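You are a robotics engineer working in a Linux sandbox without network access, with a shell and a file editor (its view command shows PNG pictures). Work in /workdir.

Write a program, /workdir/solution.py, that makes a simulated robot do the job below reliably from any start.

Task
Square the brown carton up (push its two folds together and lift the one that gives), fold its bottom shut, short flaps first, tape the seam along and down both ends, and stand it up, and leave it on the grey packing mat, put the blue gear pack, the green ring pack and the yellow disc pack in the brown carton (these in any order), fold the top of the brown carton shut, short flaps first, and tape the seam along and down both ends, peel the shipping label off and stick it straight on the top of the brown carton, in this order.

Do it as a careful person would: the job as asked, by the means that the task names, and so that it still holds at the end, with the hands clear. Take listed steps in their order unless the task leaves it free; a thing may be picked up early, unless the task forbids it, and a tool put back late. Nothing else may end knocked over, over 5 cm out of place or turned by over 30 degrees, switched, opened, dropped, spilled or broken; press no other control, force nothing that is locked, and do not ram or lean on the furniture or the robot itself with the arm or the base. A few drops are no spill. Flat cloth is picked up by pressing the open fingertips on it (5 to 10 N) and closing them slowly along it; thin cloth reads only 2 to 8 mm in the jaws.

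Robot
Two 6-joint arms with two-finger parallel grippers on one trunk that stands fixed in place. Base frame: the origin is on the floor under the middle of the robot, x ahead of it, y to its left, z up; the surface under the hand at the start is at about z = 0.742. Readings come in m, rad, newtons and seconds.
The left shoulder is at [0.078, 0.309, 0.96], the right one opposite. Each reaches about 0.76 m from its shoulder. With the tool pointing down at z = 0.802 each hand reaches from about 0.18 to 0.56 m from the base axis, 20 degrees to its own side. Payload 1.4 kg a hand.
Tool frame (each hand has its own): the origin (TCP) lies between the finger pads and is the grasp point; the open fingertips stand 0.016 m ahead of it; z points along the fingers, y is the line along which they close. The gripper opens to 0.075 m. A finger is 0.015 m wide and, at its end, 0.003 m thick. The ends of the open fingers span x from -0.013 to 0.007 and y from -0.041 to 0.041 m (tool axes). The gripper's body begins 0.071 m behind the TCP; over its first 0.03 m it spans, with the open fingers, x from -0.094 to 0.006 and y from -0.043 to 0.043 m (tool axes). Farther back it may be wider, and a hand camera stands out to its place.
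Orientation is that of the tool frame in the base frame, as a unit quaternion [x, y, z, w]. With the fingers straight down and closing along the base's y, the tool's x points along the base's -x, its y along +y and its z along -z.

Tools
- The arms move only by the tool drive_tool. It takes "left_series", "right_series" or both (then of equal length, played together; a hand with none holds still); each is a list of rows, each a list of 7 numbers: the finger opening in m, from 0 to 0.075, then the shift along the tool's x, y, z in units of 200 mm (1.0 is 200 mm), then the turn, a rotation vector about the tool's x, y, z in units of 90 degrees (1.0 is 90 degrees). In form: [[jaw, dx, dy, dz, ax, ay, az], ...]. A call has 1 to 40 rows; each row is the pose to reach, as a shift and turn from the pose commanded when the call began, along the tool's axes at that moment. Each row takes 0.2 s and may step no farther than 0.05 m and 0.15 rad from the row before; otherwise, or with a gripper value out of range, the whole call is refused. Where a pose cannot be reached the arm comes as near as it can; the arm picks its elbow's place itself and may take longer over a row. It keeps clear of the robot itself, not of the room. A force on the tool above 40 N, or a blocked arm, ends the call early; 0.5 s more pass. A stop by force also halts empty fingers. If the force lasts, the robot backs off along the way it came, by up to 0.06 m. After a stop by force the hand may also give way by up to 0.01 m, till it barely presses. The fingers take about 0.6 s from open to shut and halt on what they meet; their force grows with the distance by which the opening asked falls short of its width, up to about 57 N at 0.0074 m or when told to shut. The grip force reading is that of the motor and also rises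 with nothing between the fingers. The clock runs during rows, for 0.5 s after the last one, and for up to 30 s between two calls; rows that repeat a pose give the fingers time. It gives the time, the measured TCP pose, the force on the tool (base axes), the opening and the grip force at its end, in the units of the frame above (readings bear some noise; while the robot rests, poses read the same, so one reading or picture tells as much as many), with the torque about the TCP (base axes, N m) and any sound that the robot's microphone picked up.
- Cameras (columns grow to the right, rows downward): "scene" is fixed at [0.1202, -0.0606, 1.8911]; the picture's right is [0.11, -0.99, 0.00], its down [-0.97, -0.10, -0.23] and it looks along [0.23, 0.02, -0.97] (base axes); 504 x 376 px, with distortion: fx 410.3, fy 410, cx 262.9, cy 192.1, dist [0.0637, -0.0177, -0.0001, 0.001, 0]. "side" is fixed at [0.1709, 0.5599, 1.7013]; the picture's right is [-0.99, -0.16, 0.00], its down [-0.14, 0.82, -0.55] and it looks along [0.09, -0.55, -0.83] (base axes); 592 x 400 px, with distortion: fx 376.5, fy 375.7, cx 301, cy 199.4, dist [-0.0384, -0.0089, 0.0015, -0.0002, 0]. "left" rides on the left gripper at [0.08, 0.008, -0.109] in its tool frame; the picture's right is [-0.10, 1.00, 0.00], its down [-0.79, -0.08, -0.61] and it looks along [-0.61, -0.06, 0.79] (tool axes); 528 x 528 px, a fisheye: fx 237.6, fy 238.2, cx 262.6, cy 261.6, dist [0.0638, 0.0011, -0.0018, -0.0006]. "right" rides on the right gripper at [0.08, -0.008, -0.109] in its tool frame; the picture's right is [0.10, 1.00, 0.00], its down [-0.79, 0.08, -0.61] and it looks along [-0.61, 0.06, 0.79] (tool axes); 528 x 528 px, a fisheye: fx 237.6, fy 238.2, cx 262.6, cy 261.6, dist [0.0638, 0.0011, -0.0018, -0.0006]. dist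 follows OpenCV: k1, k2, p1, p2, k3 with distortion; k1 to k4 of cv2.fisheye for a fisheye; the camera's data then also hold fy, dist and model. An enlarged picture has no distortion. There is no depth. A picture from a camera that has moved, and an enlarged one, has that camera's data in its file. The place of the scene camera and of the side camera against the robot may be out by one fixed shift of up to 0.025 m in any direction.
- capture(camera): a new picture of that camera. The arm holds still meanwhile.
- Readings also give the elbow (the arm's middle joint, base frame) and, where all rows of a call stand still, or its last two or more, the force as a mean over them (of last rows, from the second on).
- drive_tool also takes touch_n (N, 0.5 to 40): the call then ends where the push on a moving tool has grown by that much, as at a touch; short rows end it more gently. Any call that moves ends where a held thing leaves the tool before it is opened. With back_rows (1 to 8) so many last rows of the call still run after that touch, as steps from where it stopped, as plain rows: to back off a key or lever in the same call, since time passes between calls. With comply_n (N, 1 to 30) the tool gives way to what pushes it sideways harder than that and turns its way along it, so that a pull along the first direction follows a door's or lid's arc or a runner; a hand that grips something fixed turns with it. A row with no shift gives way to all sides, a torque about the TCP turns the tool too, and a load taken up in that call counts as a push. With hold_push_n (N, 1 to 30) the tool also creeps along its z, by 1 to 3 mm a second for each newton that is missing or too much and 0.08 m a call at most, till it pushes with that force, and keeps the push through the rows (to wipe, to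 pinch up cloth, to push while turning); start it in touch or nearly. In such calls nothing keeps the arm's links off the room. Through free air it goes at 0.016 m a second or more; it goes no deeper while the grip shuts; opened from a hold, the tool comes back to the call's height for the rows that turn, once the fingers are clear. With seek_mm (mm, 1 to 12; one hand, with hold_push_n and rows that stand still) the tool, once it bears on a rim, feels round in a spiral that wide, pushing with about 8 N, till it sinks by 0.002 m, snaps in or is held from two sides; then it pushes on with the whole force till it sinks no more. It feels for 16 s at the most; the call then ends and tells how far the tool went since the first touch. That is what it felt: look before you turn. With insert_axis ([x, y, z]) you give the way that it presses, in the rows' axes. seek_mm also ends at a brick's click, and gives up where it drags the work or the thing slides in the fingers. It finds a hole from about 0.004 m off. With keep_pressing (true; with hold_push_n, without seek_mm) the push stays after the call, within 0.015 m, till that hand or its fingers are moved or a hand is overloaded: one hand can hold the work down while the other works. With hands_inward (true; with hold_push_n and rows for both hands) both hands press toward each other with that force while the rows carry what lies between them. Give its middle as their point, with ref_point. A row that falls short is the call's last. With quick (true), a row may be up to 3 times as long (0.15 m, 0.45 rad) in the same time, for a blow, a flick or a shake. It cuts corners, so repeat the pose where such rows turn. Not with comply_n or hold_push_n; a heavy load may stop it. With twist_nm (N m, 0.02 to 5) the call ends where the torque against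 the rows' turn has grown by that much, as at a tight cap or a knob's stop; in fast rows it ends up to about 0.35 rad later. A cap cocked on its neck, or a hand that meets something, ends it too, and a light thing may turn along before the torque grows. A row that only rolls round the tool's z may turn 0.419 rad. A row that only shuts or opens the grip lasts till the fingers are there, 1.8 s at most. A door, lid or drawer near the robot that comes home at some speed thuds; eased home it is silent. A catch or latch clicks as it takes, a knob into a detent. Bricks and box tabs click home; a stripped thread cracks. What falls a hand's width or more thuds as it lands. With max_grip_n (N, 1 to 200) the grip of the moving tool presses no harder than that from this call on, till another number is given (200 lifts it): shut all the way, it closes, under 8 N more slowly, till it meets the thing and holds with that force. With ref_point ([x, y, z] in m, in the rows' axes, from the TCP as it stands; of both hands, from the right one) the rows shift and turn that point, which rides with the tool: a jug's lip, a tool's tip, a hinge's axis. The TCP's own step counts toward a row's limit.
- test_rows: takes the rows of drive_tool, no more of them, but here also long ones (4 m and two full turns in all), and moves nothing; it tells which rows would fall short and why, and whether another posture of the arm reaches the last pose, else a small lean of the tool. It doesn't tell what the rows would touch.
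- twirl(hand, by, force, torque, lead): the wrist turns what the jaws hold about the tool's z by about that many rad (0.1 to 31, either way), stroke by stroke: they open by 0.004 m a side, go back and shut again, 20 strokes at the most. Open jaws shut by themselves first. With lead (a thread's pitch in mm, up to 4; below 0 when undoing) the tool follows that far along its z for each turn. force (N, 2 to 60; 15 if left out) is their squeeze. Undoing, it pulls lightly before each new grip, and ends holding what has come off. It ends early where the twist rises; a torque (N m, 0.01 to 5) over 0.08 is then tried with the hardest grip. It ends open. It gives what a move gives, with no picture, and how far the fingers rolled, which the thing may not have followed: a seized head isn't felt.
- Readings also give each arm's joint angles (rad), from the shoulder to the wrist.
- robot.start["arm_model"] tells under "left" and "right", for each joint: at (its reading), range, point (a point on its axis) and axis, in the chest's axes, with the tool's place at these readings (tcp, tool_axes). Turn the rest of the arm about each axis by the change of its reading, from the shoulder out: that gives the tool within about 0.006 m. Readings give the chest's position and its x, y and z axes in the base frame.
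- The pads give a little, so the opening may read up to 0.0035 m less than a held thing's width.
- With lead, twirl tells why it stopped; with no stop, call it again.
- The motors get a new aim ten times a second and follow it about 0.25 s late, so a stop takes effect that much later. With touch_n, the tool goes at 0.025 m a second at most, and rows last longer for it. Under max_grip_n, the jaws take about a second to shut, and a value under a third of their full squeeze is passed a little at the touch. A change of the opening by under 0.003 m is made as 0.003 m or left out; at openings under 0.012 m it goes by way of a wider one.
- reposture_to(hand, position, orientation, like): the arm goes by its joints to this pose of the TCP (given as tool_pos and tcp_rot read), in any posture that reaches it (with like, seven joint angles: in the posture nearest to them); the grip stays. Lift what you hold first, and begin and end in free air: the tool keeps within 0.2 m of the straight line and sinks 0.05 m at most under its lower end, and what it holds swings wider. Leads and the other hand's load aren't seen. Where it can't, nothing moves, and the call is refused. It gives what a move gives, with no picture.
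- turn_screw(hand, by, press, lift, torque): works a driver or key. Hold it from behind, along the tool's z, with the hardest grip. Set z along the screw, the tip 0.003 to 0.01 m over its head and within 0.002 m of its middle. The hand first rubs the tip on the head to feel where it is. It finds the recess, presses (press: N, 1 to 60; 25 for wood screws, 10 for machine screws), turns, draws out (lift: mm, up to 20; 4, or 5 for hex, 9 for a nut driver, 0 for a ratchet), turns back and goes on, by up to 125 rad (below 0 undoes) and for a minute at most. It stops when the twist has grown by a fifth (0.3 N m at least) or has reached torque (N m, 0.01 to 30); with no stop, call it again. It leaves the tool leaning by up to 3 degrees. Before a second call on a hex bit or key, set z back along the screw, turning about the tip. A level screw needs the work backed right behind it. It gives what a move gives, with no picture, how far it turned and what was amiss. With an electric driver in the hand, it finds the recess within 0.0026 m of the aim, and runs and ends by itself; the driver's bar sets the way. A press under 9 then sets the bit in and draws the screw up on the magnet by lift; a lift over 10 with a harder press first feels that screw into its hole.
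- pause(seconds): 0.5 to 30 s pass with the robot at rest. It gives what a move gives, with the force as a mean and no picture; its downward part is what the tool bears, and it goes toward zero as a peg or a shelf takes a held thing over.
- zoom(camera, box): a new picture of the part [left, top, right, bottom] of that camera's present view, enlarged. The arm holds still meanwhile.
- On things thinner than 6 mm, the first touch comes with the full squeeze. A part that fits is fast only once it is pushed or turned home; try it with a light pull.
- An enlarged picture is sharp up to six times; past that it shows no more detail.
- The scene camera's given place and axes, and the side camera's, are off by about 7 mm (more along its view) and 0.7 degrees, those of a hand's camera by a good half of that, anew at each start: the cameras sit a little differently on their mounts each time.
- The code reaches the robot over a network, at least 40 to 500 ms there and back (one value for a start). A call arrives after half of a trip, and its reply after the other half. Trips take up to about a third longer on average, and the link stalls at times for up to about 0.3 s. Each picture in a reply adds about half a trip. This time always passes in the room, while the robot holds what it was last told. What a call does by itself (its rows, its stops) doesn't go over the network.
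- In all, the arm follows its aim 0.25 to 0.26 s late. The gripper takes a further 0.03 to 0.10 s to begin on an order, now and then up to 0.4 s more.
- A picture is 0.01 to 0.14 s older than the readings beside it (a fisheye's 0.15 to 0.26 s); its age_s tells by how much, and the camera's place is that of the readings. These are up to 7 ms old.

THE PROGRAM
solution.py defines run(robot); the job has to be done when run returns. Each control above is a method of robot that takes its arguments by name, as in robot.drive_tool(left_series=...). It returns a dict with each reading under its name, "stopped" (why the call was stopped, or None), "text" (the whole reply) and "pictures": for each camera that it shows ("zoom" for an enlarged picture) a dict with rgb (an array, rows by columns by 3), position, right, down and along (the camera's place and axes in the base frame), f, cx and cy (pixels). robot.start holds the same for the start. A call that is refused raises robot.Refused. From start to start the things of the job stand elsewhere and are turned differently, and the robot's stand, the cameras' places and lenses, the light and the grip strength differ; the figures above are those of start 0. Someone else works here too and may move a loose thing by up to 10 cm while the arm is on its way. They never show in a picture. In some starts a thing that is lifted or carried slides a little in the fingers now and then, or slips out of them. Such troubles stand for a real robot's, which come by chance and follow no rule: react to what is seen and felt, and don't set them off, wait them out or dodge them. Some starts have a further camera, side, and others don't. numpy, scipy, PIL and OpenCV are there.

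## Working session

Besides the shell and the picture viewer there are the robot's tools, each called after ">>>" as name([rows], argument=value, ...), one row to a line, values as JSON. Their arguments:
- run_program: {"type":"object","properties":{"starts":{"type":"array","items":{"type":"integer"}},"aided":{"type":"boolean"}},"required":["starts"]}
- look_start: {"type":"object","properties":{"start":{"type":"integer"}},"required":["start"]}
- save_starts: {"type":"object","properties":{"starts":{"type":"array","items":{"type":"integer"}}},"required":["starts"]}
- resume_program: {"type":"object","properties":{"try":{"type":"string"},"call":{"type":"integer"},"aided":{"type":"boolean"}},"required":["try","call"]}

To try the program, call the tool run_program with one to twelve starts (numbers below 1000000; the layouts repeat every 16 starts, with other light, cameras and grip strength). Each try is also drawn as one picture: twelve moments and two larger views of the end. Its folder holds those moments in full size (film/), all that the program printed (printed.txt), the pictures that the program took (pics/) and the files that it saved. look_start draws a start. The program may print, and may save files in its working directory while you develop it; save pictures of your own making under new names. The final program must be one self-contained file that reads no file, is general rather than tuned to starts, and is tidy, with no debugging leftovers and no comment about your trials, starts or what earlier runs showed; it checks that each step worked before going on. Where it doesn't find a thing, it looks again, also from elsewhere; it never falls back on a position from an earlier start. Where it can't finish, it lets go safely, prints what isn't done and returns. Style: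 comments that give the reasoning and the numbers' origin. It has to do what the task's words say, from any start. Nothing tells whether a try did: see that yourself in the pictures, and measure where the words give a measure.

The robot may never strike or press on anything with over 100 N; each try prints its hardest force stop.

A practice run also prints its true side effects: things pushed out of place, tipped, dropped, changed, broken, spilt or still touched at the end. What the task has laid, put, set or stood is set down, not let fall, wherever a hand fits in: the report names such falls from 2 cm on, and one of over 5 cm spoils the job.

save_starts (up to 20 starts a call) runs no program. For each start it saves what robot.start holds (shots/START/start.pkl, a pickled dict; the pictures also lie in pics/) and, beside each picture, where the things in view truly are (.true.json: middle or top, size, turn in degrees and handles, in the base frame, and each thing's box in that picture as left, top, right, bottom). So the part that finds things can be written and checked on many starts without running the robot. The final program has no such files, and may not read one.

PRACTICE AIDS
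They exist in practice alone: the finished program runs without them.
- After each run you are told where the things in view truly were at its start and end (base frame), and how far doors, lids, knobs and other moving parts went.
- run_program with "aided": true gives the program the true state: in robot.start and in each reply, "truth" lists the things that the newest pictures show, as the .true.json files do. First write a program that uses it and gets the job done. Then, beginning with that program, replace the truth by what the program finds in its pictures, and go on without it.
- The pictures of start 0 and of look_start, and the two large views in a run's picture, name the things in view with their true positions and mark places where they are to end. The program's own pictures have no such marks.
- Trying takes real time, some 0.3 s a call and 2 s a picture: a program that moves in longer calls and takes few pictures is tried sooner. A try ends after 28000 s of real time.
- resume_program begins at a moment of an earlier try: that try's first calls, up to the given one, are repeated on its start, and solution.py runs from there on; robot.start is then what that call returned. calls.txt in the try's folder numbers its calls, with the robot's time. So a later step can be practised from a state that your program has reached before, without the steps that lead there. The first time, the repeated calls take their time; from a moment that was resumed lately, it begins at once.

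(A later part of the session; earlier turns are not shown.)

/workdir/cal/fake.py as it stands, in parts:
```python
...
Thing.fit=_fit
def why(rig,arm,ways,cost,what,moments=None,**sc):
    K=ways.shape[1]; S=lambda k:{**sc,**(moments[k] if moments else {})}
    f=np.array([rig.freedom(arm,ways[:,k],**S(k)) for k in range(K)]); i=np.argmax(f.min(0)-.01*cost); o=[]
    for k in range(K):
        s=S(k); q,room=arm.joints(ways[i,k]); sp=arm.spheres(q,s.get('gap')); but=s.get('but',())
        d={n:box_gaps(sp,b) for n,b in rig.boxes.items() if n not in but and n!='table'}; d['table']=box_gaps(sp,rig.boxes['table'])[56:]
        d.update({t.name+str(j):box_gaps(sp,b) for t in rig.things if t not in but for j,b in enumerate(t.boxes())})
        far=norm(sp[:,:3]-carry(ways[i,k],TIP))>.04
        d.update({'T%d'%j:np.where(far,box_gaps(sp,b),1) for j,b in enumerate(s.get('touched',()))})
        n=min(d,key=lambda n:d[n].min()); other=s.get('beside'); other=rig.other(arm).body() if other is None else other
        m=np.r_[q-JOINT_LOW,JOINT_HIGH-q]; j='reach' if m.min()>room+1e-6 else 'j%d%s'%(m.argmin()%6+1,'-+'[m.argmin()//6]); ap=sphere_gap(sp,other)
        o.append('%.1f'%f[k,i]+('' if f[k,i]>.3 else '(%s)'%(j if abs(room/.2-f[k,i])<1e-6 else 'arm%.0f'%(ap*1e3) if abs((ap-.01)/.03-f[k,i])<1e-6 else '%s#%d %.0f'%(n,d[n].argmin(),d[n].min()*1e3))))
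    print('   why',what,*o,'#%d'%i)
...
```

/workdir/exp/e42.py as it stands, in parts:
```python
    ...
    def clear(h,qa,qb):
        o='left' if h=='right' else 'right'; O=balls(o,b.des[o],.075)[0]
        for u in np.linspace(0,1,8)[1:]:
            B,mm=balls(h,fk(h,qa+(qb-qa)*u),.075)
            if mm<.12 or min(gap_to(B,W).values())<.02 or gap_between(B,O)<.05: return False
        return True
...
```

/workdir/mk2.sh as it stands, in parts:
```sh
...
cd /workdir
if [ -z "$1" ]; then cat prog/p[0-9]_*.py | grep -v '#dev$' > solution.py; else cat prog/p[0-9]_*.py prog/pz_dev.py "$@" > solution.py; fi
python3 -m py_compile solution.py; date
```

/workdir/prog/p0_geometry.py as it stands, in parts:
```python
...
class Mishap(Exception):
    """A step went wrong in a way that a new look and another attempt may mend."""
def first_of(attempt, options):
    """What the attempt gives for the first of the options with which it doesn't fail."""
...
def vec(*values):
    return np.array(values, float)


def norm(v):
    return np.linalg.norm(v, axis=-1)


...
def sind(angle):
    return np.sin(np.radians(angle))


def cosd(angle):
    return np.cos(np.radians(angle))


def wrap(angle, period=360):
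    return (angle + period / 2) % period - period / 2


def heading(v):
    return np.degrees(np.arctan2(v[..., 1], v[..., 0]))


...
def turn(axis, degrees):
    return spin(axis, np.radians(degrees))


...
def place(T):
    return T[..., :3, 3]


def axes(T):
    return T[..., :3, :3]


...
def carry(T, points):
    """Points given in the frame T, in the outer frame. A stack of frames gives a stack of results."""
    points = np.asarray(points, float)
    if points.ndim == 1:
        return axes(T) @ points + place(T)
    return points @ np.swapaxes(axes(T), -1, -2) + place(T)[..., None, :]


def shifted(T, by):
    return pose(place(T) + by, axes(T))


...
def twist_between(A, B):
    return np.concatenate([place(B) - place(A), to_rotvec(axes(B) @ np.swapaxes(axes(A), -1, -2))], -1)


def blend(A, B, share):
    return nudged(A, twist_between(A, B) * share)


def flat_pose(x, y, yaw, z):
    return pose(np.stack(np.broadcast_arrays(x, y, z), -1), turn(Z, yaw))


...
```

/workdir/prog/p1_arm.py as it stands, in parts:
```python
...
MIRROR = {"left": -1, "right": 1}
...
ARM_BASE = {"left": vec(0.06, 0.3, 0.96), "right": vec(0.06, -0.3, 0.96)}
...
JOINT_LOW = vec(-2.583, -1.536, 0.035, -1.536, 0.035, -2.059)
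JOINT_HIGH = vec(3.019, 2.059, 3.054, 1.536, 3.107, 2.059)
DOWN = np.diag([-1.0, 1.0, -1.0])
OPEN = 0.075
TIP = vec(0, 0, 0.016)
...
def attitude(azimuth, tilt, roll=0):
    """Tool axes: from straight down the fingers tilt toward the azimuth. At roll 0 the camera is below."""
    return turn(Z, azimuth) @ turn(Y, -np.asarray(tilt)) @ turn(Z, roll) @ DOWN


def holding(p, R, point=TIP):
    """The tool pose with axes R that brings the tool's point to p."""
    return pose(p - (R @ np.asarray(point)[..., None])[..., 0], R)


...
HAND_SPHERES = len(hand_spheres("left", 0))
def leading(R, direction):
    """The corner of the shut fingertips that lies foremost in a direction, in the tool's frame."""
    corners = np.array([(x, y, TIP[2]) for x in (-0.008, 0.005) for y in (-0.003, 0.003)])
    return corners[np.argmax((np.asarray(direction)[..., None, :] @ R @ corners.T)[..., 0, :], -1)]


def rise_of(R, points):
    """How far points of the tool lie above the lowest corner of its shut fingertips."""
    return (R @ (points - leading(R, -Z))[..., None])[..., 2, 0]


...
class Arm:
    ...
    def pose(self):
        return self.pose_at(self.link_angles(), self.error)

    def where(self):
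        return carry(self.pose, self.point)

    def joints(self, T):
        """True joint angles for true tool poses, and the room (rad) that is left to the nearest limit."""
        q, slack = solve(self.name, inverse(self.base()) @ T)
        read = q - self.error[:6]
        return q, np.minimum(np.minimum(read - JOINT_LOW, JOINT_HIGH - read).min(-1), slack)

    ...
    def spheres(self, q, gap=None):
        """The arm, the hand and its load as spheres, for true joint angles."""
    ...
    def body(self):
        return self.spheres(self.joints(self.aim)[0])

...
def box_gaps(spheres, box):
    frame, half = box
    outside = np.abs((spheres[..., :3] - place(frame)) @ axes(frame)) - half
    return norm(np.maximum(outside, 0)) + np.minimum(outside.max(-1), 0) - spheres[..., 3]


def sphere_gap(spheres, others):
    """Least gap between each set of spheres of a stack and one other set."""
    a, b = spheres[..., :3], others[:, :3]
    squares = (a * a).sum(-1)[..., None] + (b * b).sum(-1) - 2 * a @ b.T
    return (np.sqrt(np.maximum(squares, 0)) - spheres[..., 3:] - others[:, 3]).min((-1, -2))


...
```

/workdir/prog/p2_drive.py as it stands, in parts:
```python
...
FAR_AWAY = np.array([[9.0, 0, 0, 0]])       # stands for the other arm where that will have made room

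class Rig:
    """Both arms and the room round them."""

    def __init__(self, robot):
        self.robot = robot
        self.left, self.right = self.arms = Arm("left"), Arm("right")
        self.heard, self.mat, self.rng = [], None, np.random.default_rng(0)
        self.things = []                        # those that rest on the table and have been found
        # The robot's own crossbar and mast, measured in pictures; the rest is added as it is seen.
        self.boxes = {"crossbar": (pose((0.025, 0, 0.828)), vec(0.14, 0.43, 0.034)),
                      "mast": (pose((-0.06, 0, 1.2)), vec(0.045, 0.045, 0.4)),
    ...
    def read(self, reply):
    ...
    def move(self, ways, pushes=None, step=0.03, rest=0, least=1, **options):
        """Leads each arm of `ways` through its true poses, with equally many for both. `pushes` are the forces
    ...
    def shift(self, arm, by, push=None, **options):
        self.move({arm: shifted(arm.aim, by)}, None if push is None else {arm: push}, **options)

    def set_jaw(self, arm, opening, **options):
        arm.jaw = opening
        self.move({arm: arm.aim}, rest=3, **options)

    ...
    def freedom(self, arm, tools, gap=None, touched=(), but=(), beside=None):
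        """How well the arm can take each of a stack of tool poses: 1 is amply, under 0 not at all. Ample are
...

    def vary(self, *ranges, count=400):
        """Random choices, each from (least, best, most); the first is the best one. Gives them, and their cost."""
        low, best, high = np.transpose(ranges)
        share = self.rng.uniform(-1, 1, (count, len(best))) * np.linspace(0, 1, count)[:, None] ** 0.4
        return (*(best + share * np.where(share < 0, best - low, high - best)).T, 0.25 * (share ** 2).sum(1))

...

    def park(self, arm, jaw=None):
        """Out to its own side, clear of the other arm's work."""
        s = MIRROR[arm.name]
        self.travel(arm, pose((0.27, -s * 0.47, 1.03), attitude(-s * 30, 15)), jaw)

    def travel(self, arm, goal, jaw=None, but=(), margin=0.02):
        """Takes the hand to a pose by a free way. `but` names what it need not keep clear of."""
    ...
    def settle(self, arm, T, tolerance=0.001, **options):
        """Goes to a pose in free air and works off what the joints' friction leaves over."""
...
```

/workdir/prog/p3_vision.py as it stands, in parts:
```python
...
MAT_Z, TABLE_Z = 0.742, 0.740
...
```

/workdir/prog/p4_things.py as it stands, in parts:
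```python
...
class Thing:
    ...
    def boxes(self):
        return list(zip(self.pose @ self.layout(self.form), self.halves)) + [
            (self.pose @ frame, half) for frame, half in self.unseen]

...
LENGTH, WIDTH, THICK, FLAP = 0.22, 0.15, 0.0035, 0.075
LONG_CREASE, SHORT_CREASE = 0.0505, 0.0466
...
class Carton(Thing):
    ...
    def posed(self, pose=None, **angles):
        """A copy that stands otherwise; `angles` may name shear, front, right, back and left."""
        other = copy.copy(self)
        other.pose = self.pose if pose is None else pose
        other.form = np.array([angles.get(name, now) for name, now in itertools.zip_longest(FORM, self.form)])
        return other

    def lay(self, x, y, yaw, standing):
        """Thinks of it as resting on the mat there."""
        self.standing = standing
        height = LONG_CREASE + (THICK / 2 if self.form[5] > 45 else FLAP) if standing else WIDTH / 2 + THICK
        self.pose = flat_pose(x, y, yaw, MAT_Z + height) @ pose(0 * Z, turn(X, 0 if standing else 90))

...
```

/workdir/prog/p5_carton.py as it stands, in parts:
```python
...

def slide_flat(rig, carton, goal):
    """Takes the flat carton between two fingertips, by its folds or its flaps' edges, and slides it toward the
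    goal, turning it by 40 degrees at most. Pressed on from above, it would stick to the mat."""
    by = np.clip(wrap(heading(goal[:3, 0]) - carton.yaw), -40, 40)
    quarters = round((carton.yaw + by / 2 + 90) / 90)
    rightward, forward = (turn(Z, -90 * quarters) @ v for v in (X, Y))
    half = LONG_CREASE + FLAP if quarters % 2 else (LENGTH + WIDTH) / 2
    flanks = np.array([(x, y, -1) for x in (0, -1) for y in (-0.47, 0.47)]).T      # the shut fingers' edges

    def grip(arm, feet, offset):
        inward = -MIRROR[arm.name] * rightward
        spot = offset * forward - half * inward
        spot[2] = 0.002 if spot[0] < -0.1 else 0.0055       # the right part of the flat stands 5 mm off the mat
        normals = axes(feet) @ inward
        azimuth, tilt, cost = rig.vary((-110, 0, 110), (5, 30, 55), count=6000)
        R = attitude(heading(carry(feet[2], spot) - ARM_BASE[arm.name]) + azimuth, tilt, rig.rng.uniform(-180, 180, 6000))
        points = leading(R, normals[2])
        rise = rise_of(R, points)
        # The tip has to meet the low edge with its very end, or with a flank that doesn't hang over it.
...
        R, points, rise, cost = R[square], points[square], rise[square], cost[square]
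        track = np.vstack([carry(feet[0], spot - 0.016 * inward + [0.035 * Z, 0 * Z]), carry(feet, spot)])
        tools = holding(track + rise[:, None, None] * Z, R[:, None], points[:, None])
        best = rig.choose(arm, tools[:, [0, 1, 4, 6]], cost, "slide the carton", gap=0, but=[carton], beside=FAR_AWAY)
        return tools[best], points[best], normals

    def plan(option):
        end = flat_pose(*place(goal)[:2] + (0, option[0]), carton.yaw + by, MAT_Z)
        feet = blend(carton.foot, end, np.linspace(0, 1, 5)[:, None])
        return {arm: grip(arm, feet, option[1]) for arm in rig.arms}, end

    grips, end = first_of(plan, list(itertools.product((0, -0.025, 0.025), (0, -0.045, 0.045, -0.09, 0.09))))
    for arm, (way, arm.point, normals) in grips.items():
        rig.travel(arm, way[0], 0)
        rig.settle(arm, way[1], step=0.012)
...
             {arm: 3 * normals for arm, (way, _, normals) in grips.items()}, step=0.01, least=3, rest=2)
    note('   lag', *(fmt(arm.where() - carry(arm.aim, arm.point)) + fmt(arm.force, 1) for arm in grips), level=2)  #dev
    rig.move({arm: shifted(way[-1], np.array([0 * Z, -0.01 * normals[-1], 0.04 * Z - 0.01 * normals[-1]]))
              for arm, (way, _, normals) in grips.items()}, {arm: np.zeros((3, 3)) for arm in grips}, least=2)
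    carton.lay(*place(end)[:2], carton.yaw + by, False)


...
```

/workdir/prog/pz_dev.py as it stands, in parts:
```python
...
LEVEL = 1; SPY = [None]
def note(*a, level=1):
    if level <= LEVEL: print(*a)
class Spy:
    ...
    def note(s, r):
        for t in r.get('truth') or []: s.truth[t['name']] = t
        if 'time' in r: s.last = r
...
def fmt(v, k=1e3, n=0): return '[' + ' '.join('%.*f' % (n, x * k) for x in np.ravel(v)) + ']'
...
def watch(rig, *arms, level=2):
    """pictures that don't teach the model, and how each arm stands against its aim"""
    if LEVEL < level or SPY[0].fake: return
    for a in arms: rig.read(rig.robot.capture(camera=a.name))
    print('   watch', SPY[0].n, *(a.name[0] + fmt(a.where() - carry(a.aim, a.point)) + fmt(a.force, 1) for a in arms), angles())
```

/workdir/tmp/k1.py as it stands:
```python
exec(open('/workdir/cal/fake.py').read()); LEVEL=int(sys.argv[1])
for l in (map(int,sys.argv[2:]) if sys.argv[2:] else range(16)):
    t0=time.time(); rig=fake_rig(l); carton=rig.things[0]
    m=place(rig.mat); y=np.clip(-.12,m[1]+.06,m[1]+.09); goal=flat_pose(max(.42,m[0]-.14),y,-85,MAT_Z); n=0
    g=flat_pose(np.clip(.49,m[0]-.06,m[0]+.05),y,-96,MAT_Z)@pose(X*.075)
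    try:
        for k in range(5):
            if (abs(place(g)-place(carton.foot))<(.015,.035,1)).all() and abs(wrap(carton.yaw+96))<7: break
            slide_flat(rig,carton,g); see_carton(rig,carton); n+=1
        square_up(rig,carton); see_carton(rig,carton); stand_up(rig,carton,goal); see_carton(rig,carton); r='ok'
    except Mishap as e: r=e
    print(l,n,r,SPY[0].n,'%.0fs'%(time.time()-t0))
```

```bash
cd /workdir && python3 - <<'EOF'
s=open('prog/p2_drive.py').read()
a=s.index("    def vary(self"); b=s.index("    def park(self")
new='''    def plan(self, arm, what, make, ranges, checks, **scene):
        """Searches for a good way to do something. `make` turns columns of values from the `ranges` (least, best,
        most; without a best one, all are as good) into a stack of ways, each a few tool poses, and further stacks.
        `checks` names the poses to check, with those arguments of `freedom` in which they differ from `scene`.
        Gives the best way and what belongs to it."""
        low, best, high = np.transpose([r if len(r) == 3 else (r[0], np.mean(r), r[1]) for r in ranges])
        wished = np.array([len(r) == 3 for r in ranges])
        shares = self.rng.uniform(-1, 1, (600, len(best))) * np.linspace(0, 1, 600)[:, None] ** (0.4 * wished)

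        def merit():
            return np.where(free > 0, np.sqrt(np.abs(free)), 2 * free) - (shares ** 2 * wished).sum(1) / 8

        for spread in (0.3, 0.25, 0.2, 0.15, 0.1, 0.1, 0.05):
            made = make(*(best + shares * np.where(shares < 0, best - low, high - best)).T)
            ways = made[0][:, list(checks)]
            q, room = arm.joints(ways)
            steps = twist_between(ways[:, :-1], ways[:, 1:])
            jumps = np.abs(np.diff(q, axis=1)).max(-1) - 6 * norm(steps[..., :3]) - 1.5 * norm(steps[..., 3:])
            free = np.minimum(np.minimum(room.min(1), 0.5 - jumps.max(1, initial=0)) / 0.2, 1)
            # Reach is quick to check and bounds the merit, so only promising ways are checked against the room.
            checked = np.zeros(len(ways), bool)
            while checked.sum() < 240 and not checked[np.argsort(-merit())[:8]].all():
                some = np.argsort(np.where(checked, np.inf, -merit()))[:40]
                checked[some] = True
                for k, special in enumerate(checks.values()):
                    free[some] = np.minimum(free[some], self.freedom(arm, ways[some, k], **{**scene, **special}))
            top = np.argsort(np.where(checked, -merit(), np.inf))[:8]
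            if free[top[0]] > (0.9 if spread > 0.2 else 0.5) and merit()[top[0]] > 0.75 - (0.3 - spread) * 4:
                break
            more = shares[self.rng.choice(top, 200)] + self.rng.normal(0, spread, (200, len(best)))
            last, shares = shares[top[0]], np.vstack([shares[top], np.clip(more, -1, 1)])  #dev
        explain(self, arm, what, ways[top[0]], free[top[0]], best + (shares[top[0]] if len(shares) == len(free) and shares is not None and spread and False else 0) * 0, checks, scene)  #dev
        if free[top[0]] < 0.1:
            raise Mishap(f"the {arm.name} hand has no room to {what}")
        return [column[top[0]] for column in made]

'''
new=new.replace('''            made = make(*(best + shares * np.where(shares < 0, best - low, high - best)).T)
''','''            values = best + shares * np.where(shares < 0, best - low, high - best)
            made = make(*values.T)
''').replace('''            last, shares = shares[top[0]], np.vstack([shares[top], np.clip(more, -1, 1)])  #dev
''','''            shares = np.vstack([shares[top], np.clip(more, -1, 1)])
''').replace("best + (shares[top[0]] if len(shares) == len(free) and shares is not None and spread and False else 0) * 0","values[top[0]]")
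s=s[:a]+new+s[b:]
open('prog/p2_drive.py','w').write(s)

s=open('cal/fake.py').read()
s=s[:s.index("def why(")]
open('cal/fake.py','w').write(s)
open('prog/pz_dev.py','a').write('''FREE = []
def explain(rig, arm, what, way, free, values, checks, scene):
    FREE.append((free, arm.name[0] + '.' + what))
    if not (LEVEL >= 3 or LEVEL >= 1 and free < 0.3): return
    o = []
    for T, (k, special) in zip(way, checks.items()):
        s = {**scene, **special}; f = rig.freedom(arm, T[None], **s)[0]; q, room = arm.joints(T); sp = arm.spheres(q, s.get('gap')); but = s.get('but', ())
        if f > free + .1 or f > .9: continue
        d = {n: box_gaps(sp, b) for n, b in rig.boxes.items() if n not in but and n != 'table'}
        d.update({t.name.split()[0] + str(j): box_gaps(sp, b) for t in rig.things if t not in but for j, b in enumerate(t.boxes())})
        behind = (carry(T, TIP) - sp[:, :3]) @ T[:3, 2]; behind[HAND_SPHERES:] = 1
        d.update({'T%d' % j: np.where(behind < .02, 1, box_gaps(sp, b)) for j, b in enumerate([*s.get('touched', ()), rig.boxes['table']])})
        am = np.clip(.2 * behind, .005, .02); n = min(d, key=lambda n: (d[n] / am).min()); i = (d[n] / am).argmin()
        other = s.get('beside'); ap = sphere_gap(sp, rig.other(arm).body() if other is None else other)
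        m = np.r_[q - arm.error[:6] - JOINT_LOW, JOINT_HIGH - q + arm.error[:6]]; j = 'reach' if m.min() > room + 1e-6 else 'j%d%s' % (m.argmin() % 6 + 1, '-+'[m.argmin() // 6])
        o.append('%d:%s' % (k, j if abs(room / .2 - f) < 1e-6 else 'arm%.0f' % (ap * 1e3) if abs((ap - .01) / .03 - f) < 1e-6 else '%s#%d=%.0f' % (n, i, d[n][i] * 1e3)))
    print('   plan %s %s %.2f' % (arm.name[0], what, free), '[' + ' '.join('%.0f' % (v * 1e3 if abs(v) < .3 else v) for v in values) + ']', *o)
''')

s=open('prog/p5_carton.py').read()
a=s.index('def slide_flat')
s=s[:a]+'''def slide_flat(rig, carton, goal):
    """Takes the flat carton between two fingertips, by its folds or its flaps' edges, and slides it toward the
    goal, turning it by 40 degrees at most. Pressed on from above, it would stick to the mat."""
    by = np.clip(wrap(heading(goal[:3, 0]) - carton.yaw), -40, 40)
    quarters = round((carton.yaw + by / 2 + 90) / 90)
    rightward, forward = (turn(Z, -90 * quarters) @ v for v in (X, Y))
    half = LONG_CREASE + FLAP if quarters % 2 else (LENGTH + WIDTH) / 2
    flanks = np.array([(x, y, -1) for x in (0, -1) for y in (-0.47, 0.47)]).T      # the shut fingers' edges

    def grip(arm, feet, offset):
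        inward = -MIRROR[arm.name] * rightward
        spot = offset * forward - half * inward
        spot[2] = 0.002 if spot[0] < -0.1 else 0.0055       # the right part of the flat stands 5 mm off the mat
        track = np.vstack([carry(feet[0], spot - 0.016 * inward + [0.035 * Z, 0 * Z]), carry(feet, spot)])
        normals = axes(feet) @ inward

        def make(azimuth, tilt, roll):
            R = attitude(heading(track[4] - ARM_BASE[arm.name]) + azimuth, tilt, roll)
            points = leading(R, normals[2])
            rise = rise_of(R, points)
            # The tip has to meet the low edge with its very end, or with a flank that doesn't hang over it.
            square = ((normals[::4] @ R @ flanks / (R @ flanks)[:, 2:]).max((1, 2)) < 0.3) & (rise < 0.0045)
            return only(square, holding(track + rise[:, None, None] * Z, R[:, None], points[:, None])), points

        return *rig.plan(arm, "slide the carton", make, [(-110, 0, 110), (5, 30, 55), (-180, 180)],
                         dict.fromkeys((0, 1, 4, 6), {}), gap=0, but=[carton], beside=FAR_AWAY), normals

    def plan(option):
        end = flat_pose(*place(goal)[:2] + (0, option[0]), carton.yaw + by, MAT_Z)
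        feet = blend(carton.foot, end, np.linspace(0, 1, 5)[:, None])
        return {arm: grip(arm, feet, option[1]) for arm in rig.arms}, end

    grips, end = first_of(plan, list(itertools.product((0, -0.025, 0.025), (0, -0.045, 0.045, -0.09, 0.09))))
    for arm, (way, arm.point, normals) in grips.items():
        rig.travel(arm, way[0], 0)
        rig.settle(arm, way[1], step=0.012)
    rig.move({arm: shifted(way[2], 0.003 * normals[0]) for arm, (way, _, normals) in grips.items()}, step=0.005)
    rig.move({arm: way[2:] for arm, (way, _, normals) in grips.items()},
             {arm: 3 * normals for arm, (way, _, normals) in grips.items()}, step=0.01, least=3, rest=2)
    note('   lag', *(fmt(arm.where() - carry(arm.aim, arm.point)) + fmt(arm.force, 1) for arm in grips), level=2)  #dev
    rig.move({arm: shifted(way[-1], np.array([0 * Z, -0.01 * normals[-1], 0.04 * Z - 0.01 * normals[-1]]))
              for arm, (way, _, normals) in grips.items()}, {arm: np.zeros((3, 3)) for arm in grips}, least=2)
    carton.lay(*place(end)[:2], carton.yaw + by, False)


def square_up(rig, carton):
    """The lower long flap stands 4 mm proud of the short flap above it. The left fingertip pins that ledge
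    while the right hand pushes the right fold in and lifts it. The creases spring back by about 50 degrees,
    so the walls are led on to their stop at 135."""
    left, right = rig.arms
    shear = carton.form[0]
    wall = carton.foot @ pose(-X * WIDTH / 2 * cosd(shear))     # under the middle of the front wall
    ledge = -SHORT_CREASE - FLAP
    swept = wall @ pose((-0.1, 0, 0.08)), vec(0.2, -ledge, 0.07)        # by the rising flaps

    def make_pin(along, azimuth, tilt, roll):
        # The tip slides in just over the lower flap, till it has pushed the edge of the upper one on by 3 mm.
        R = attitude(carton.yaw + azimuth, tilt, roll)
        points = leading(R, wall[:3, 1])
        spots = np.c_[along, 0 * along + ledge, 0.0045 + rise_of(R, points)]
        track = spots[:, None] + [(0, -0.018, 0.025), (0, -0.014, 0), (0, 0.003, 0)]
        return holding(carry(wall, track), R[:, None], points[:, None]), points

    pin, left.point = rig.plan(left, "pin the carton", make_pin,
                               [(-0.03, 0.015, 0.022), (45, 65, 85), (35, 50, 56), (-105, -90, -75)],
                               {0: {}, 1: {}, 2: {"touched": [swept]}}, gap=0, but=[carton], beside=FAR_AWAY)

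    # The lower one of the open right fingers slips under the fold and follows the right wall round its crease.
    angles = np.linspace(max(shear - 10, 0), 138, 15)
    radius = WIDTH - 0.012 - 0.0002 * np.minimum(angles, 90)
    arc = np.c_[LENGTH / 2 + radius * cosd(angles), 0 * angles, 0.003 + radius * sind(angles)]
    arc = np.vstack([arc[0] + (0.04, 0, 0.025), arc[0] + X * 0.035, arc])
    # Each of the four creases resists with some 0.2 N m more once it has yielded.
    pushes = np.interp(angles, (20, 90), (0, 5))[:, None] * np.c_[-sind(angles), 0 * angles, cosd(angles)]

    def make_lift(across, azimuth, tilt, side):
        side = np.where(side > 0, 1, -1)
        lower = np.outer(side, Y) * (OPEN / 2 + 0.0015) + TIP
        R = attitude(carton.yaw + azimuth, tilt, 90 * side)
        return holding(carry(wall, across[:, None, None] * Y + arc), R[:, None], lower[:, None]), lower

    lift, right.point = rig.plan(right, "lift the fold", make_lift,
                                 [(-0.04, -0.025, 0.04), (110, 135, 160), (35, 45, 55), (-1, 1)],
                                 {0: {"but": ()}, 1: {}, 2: {}, 11: {}, 16: {}}, gap=OPEN, but=[carton],
                                 beside=left.spheres(left.joints(pin[2])[0], 0))
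    rig.travel(right, lift[0], OPEN)
    rig.travel(left, pin[0], 0)
    rig.settle(left, pin[1], step=0.012)
    rig.shift(left, place(pin[2]) - place(pin[1]), step=0.004)
    rig.move({left: shifted(pin[2], -Z * 0.002)}, {left: 2 * wall[:3, 1] - 8 * Z}, least=4, rest=1)
    rig.settle(right, lift[1], step=0.012)
    pushes = pushes @ axes(wall).T
    rig.move({right: lift[2:7]}, {right: pushes[:5]}, step=0.005)
    rig.move({right: lift[7:]}, {right: pushes[5:]}, step=0.008, rest=6)
    watch(rig, right, left)  #dev
    back = [k for k in range(13, -1, -1) if angles[k] > 65]
    rig.move({right: lift[2:][back]}, {right: 0 * Z}, step=0.012)
    rig.move({left: [pin[2], pin[0]], right: [right.aim, shifted(right.aim, wall[:3, 0] * 0.03)]},
             {left: np.zeros((2, 3))}, least=2)
    carton.pose = shifted(carton.pose, wall[:3, 0] * WIDTH / 2 * (cosd(84) - cosd(shear)))
    carton.form = carton.posed(shear=84).form


def stand_up(rig, carton, goal):
    """The right hand pinches the upper long flap, carries the lying carton to the goal and swings it up onto its
    far end. The wrist can't make the whole quarter turn, so the hand begins ahead of the flap. In the air the
    carton's weight bends that flap by some 11 degrees; it lands on its front edge and is tipped upright on that."""
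    arm = rig.right
    edge = vec(0, -WIDTH / 2 - THICK, -LONG_CREASE - (THICK / 2 if carton.form[5] > 45 else FLAP))
    angles, lifts = vec(0, 15, 35, 55, 70, 70, 80, 90), vec(0, 0.02, 0.035, 0.035, 0.03, 0, 0, 0)
    edges = blend(carton.foot @ pose(-Y * edge[2]), goal @ pose(Y * edge[1]), vec(0, 0.05, 0.4, 0.8, 1, 1, 1, 1)[:, None])
    poses = edges @ pose(np.outer(lifts, Z), turn(X, 90 - angles)) @ pose(-edge)
    crease = vec(WIDTH / 2 * cosd(carton.form[0]), WIDTH / 2 + THICK / 2, LONG_CREASE)
    level = carton.pose @ pose(crease, turn(X, carton.form[3]))

    def make(along, height, swing, ahead, behind, side):
        grips = pose(np.c_[along, 0 * along, height], turn(Y, swing) @ turn(Z, (side > 0) * 180) @ DOWN)
        leads = (np.outer(ahead, (1, 0.8, 0.4, 0, 0, 0, 0, 0)) - np.outer(behind, (0, 0, 0, 0, 0, 0, 0.4, 1))
                 + (0, 3, 8, 12, 11, 8, 3, 0))
        ways = poses @ pose(crease, turn(X, -leads)) @ grips[:, None]
        first, back = pose(place(level @ grips), axes(ways[:, 0])), (FLAP + 0.026 - height)[:, None]
        return [np.concatenate([shifted(first, back * level[:3, 2])[:, None], first[:, None], ways,
                                shifted(ways[:, -1], back * (Z - 0.5 * goal[:3, 1]))[:, None]], 1)]

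    way, = rig.plan(arm, "stand the carton up", make,
                    [(-0.05, 0.01, 0.07), (0.03, 0.042, 0.055), (-25, 0, 45), (15, 22, 32), (0, 2, 14), (-1, 1)],
                    {0: {}, 1: {"but": ()}, 3: {}, 6: {}, 9: {}, 10: {}}, gap=0.06, but=[carton], beside=FAR_AWAY)
    arm.point = 0 * Z
    rig.park(rig.left)
    rig.travel(arm, way[0], 0.06)
    rig.move({arm: way[1]}, step=0.012, rest=1)
    rig.set_jaw(arm, 0)
    if not 0.0005 < arm.gap < 0.007:
        rig.set_jaw(arm, 0.06)
        rig.move({arm: way[0]})
        raise Mishap("the flap wasn't caught")
    rig.move({arm: way[2:7]}, step=0.012, rest=2)
    watch(rig, arm)  #dev
    rig.move({arm: way[7:-1]}, step=0.008, rest=2)
    watch(rig, arm)  #dev
    rig.set_jaw(arm, 0.04)
    rig.move({arm: way[-1]})
    carton.lay(*place(goal)[:2], heading(goal[:3, 0]), True)
'''
open('prog/p5_carton.py','w').write(s)
s=open('prog/p2_drive.py').read()
s=s.replace('''

class Rig:''','''

def only(good, ways):
    """Puts the ways that aren't good out of reach, so that no plan takes them."""
    return shifted(ways, ~good[:, None, None] * Z * 9)


class Rig:''',1)
open('prog/p2_drive.py','w').write(s)
s=open('tmp/k1.py').read()
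s=s.replace("t0=time.time();","t0=time.time(); FREE.clear();").replace("'%.0fs'%(time.time()-t0))","'%.0fs'%(time.time()-t0),*('%s %.2f;'%(n,f) for f,n in FREE if f<.7))")
open('tmp/k1.py','w').write(s)
EOF
python3 tmp/k1.py 0 2>&1 | cut -c1-250
```

```text
0 1 ok 34 4s l.pin the carton 0.44;
1 1 ok 34 2s
2 1 ok 34 4s l.slide the carton -0.03; l.slide the carton 0.05; l.slide the carton -0.16; l.pin the carton 0.45;
3 1 ok 33 2s
4 1 ok 33 3s l.slide the carton -0.83; l.slide the carton -1.83; l.slide the carton -2.28; l.slide the carton 0.09; l.slide the carton -4.38; l.slide the carton -0.37; l.slide the carton 0.04; l.slide the carton -2.17;
5 1 ok 33 2s
6 2 ok 43 4s l.slide the carton 0.13; l.pin the carton 0.49; r.lift the fold 0.70;
7 1 ok 33 2s r.slide the carton -0.39;
8 1 ok 34 3s l.pin the carton 0.49; r.lift the fold 0.56;
9 1 ok 34 2s
10 1 ok 33 2s r.slide the carton -0.44;
11 1 ok 34 3s l.slide the carton 0.63;
12 1 ok 33 2s
13 1 ok 33 2s
14 1 ok 34 4s r.slide the carton -0.62; l.pin the carton 0.46;
15 1 ok 34 3s l.pin the carton 0.44;
```

```bash
cd /workdir; ls; wc -l prog/*.py; cat mk2.sh; cat prog/p0_geometry.py
```

```text
__pycache__
cal
exp
lastm.sh
lib.py
lib2.py
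mk.sh
mk2.sh
mont.py
pics
prog
rect.py
runs
short.sh
shots
solution.py
src
start0
tmp
  140 prog/p0_geometry.py
  279 prog/p1_arm.py
  198 prog/p2_drive.py
  365 prog/p3_vision.py
  266 prog/p4_things.py
  162 prog/p5_carton.py
   80 prog/pz_dev.py
 1490 total
#!/bin/bash
# mk2.sh [exp file]: builds solution.py from prog/ (with the dev part and the experiment if one is given)
cd /workdir
if [ -z "$1" ]; then cat prog/p[0-9]_*.py | grep -v '#dev$' > solution.py; else cat prog/p[0-9]_*.py prog/pz_dev.py "$@" > solution.py; fi
python3 -m py_compile solution.py; date
"""Squares, tapes, fills, shuts and labels a carton with two soft arms.

The arms' readings are off by some degrees, so the outline of the packing mat serves as a calibration target:
each hand picture refines a model of where that hand truly is. All places below are in the base frame as
that model sees it, in metres; angles are in degrees unless they are joint angles. Each step of the job looks,
acts, looks again and is repeated if the carton is not as it should be.
"""
import copy
import itertools
import math

import cv2
import numpy as np
from scipy import ndimage
from scipy.spatial.transform import Rotation


class Mishap(Exception):
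    """A step went wrong in a way that a new look and another attempt may mend."""


def first_of(attempt, options):
    """What the attempt gives for the first of the options with which it doesn't fail."""
    for option in options[:-1]:
        try:
            return attempt(option)
        except Mishap:
            continue
    return attempt(options[-1])


# ---------------------------------------------------------------------------------------------------------
# Geometry. Poses are 4 x 4 matrices; most helpers also take stacks of them.
# ---------------------------------------------------------------------------------------------------------
X, Y, Z = np.eye(3)


def vec(*values):
    return np.array(values, float)


def norm(v):
    return np.linalg.norm(v, axis=-1)


def unit(v):
    return v / (norm(v)[..., None] + 1e-12)


def sind(angle):
    return np.sin(np.radians(angle))


def cosd(angle):
    return np.cos(np.radians(angle))


def wrap(angle, period=360):
    return (angle + period / 2) % period - period / 2


def heading(v):
    return np.degrees(np.arctan2(v[..., 1], v[..., 0]))


def spin(axis, radians):
    """Turn about a unit axis (Rodrigues' formula), for one angle or an array of them."""
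    k = np.array([[0, -axis[2], axis[1]], [axis[2], 0, -axis[0]], [-axis[1], axis[0], 0]])
    a = np.asarray(radians, float)[..., None, None]
    return np.eye(3) + np.sin(a) * k + (1 - np.cos(a)) * (k @ k)


def turn(axis, degrees):
    return spin(axis, np.radians(degrees))


def from_rotvec(v):
    v = np.asarray(v, float)
    return Rotation.from_rotvec(v.reshape(-1, 3)).as_matrix().reshape(v.shape + (3,))


def to_rotvec(R):
    return Rotation.from_matrix(R.reshape(-1, 3, 3)).as_rotvec().reshape(R.shape[:-1])


def pose(p, R=np.eye(3)):
    p = np.asarray(p, float)
    T = np.zeros(np.broadcast_shapes(p.shape[:-1], R.shape[:-2]) + (4, 4))
    T[..., :3, :3], T[..., :3, 3], T[..., 3, 3] = R, p, 1
    return T


def place(T):
    return T[..., :3, 3]


def axes(T):
    return T[..., :3, :3]


def inverse(T):
    R = np.swapaxes(axes(T), -1, -2)
    return pose(-(R @ place(T)[..., None])[..., 0], R)


def carry(T, points):
    """Points given in the frame T, in the outer frame. A stack of frames gives a stack of results."""
    points = np.asarray(points, float)
    if points.ndim == 1:
        return axes(T) @ points + place(T)
    return points @ np.swapaxes(axes(T), -1, -2) + place(T)[..., None, :]


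def shifted(T, by):
    return pose(place(T) + by, axes(T))


def nudged(T, twist):
    """T shifted by twist[:3] and turned about its own origin by the rotation vector twist[3:]."""
    return pose(place(T) + twist[..., :3], from_rotvec(twist[..., 3:]) @ axes(T))


def twist_between(A, B):
    return np.concatenate([place(B) - place(A), to_rotvec(axes(B) @ np.swapaxes(axes(A), -1, -2))], -1)


def blend(A, B, share):
    return nudged(A, twist_between(A, B) * share)


def flat_pose(x, y, yaw, z):
    return pose(np.stack(np.broadcast_arrays(x, y, z), -1), turn(Z, yaw))


def slope(function, x, step=1e-5):
    """Derivative of a function of a vector, with the vector's index last."""
    here = function(x)
    return np.stack([(function(x + step * d) - here) / step for d in np.eye(len(x))], -1)
```

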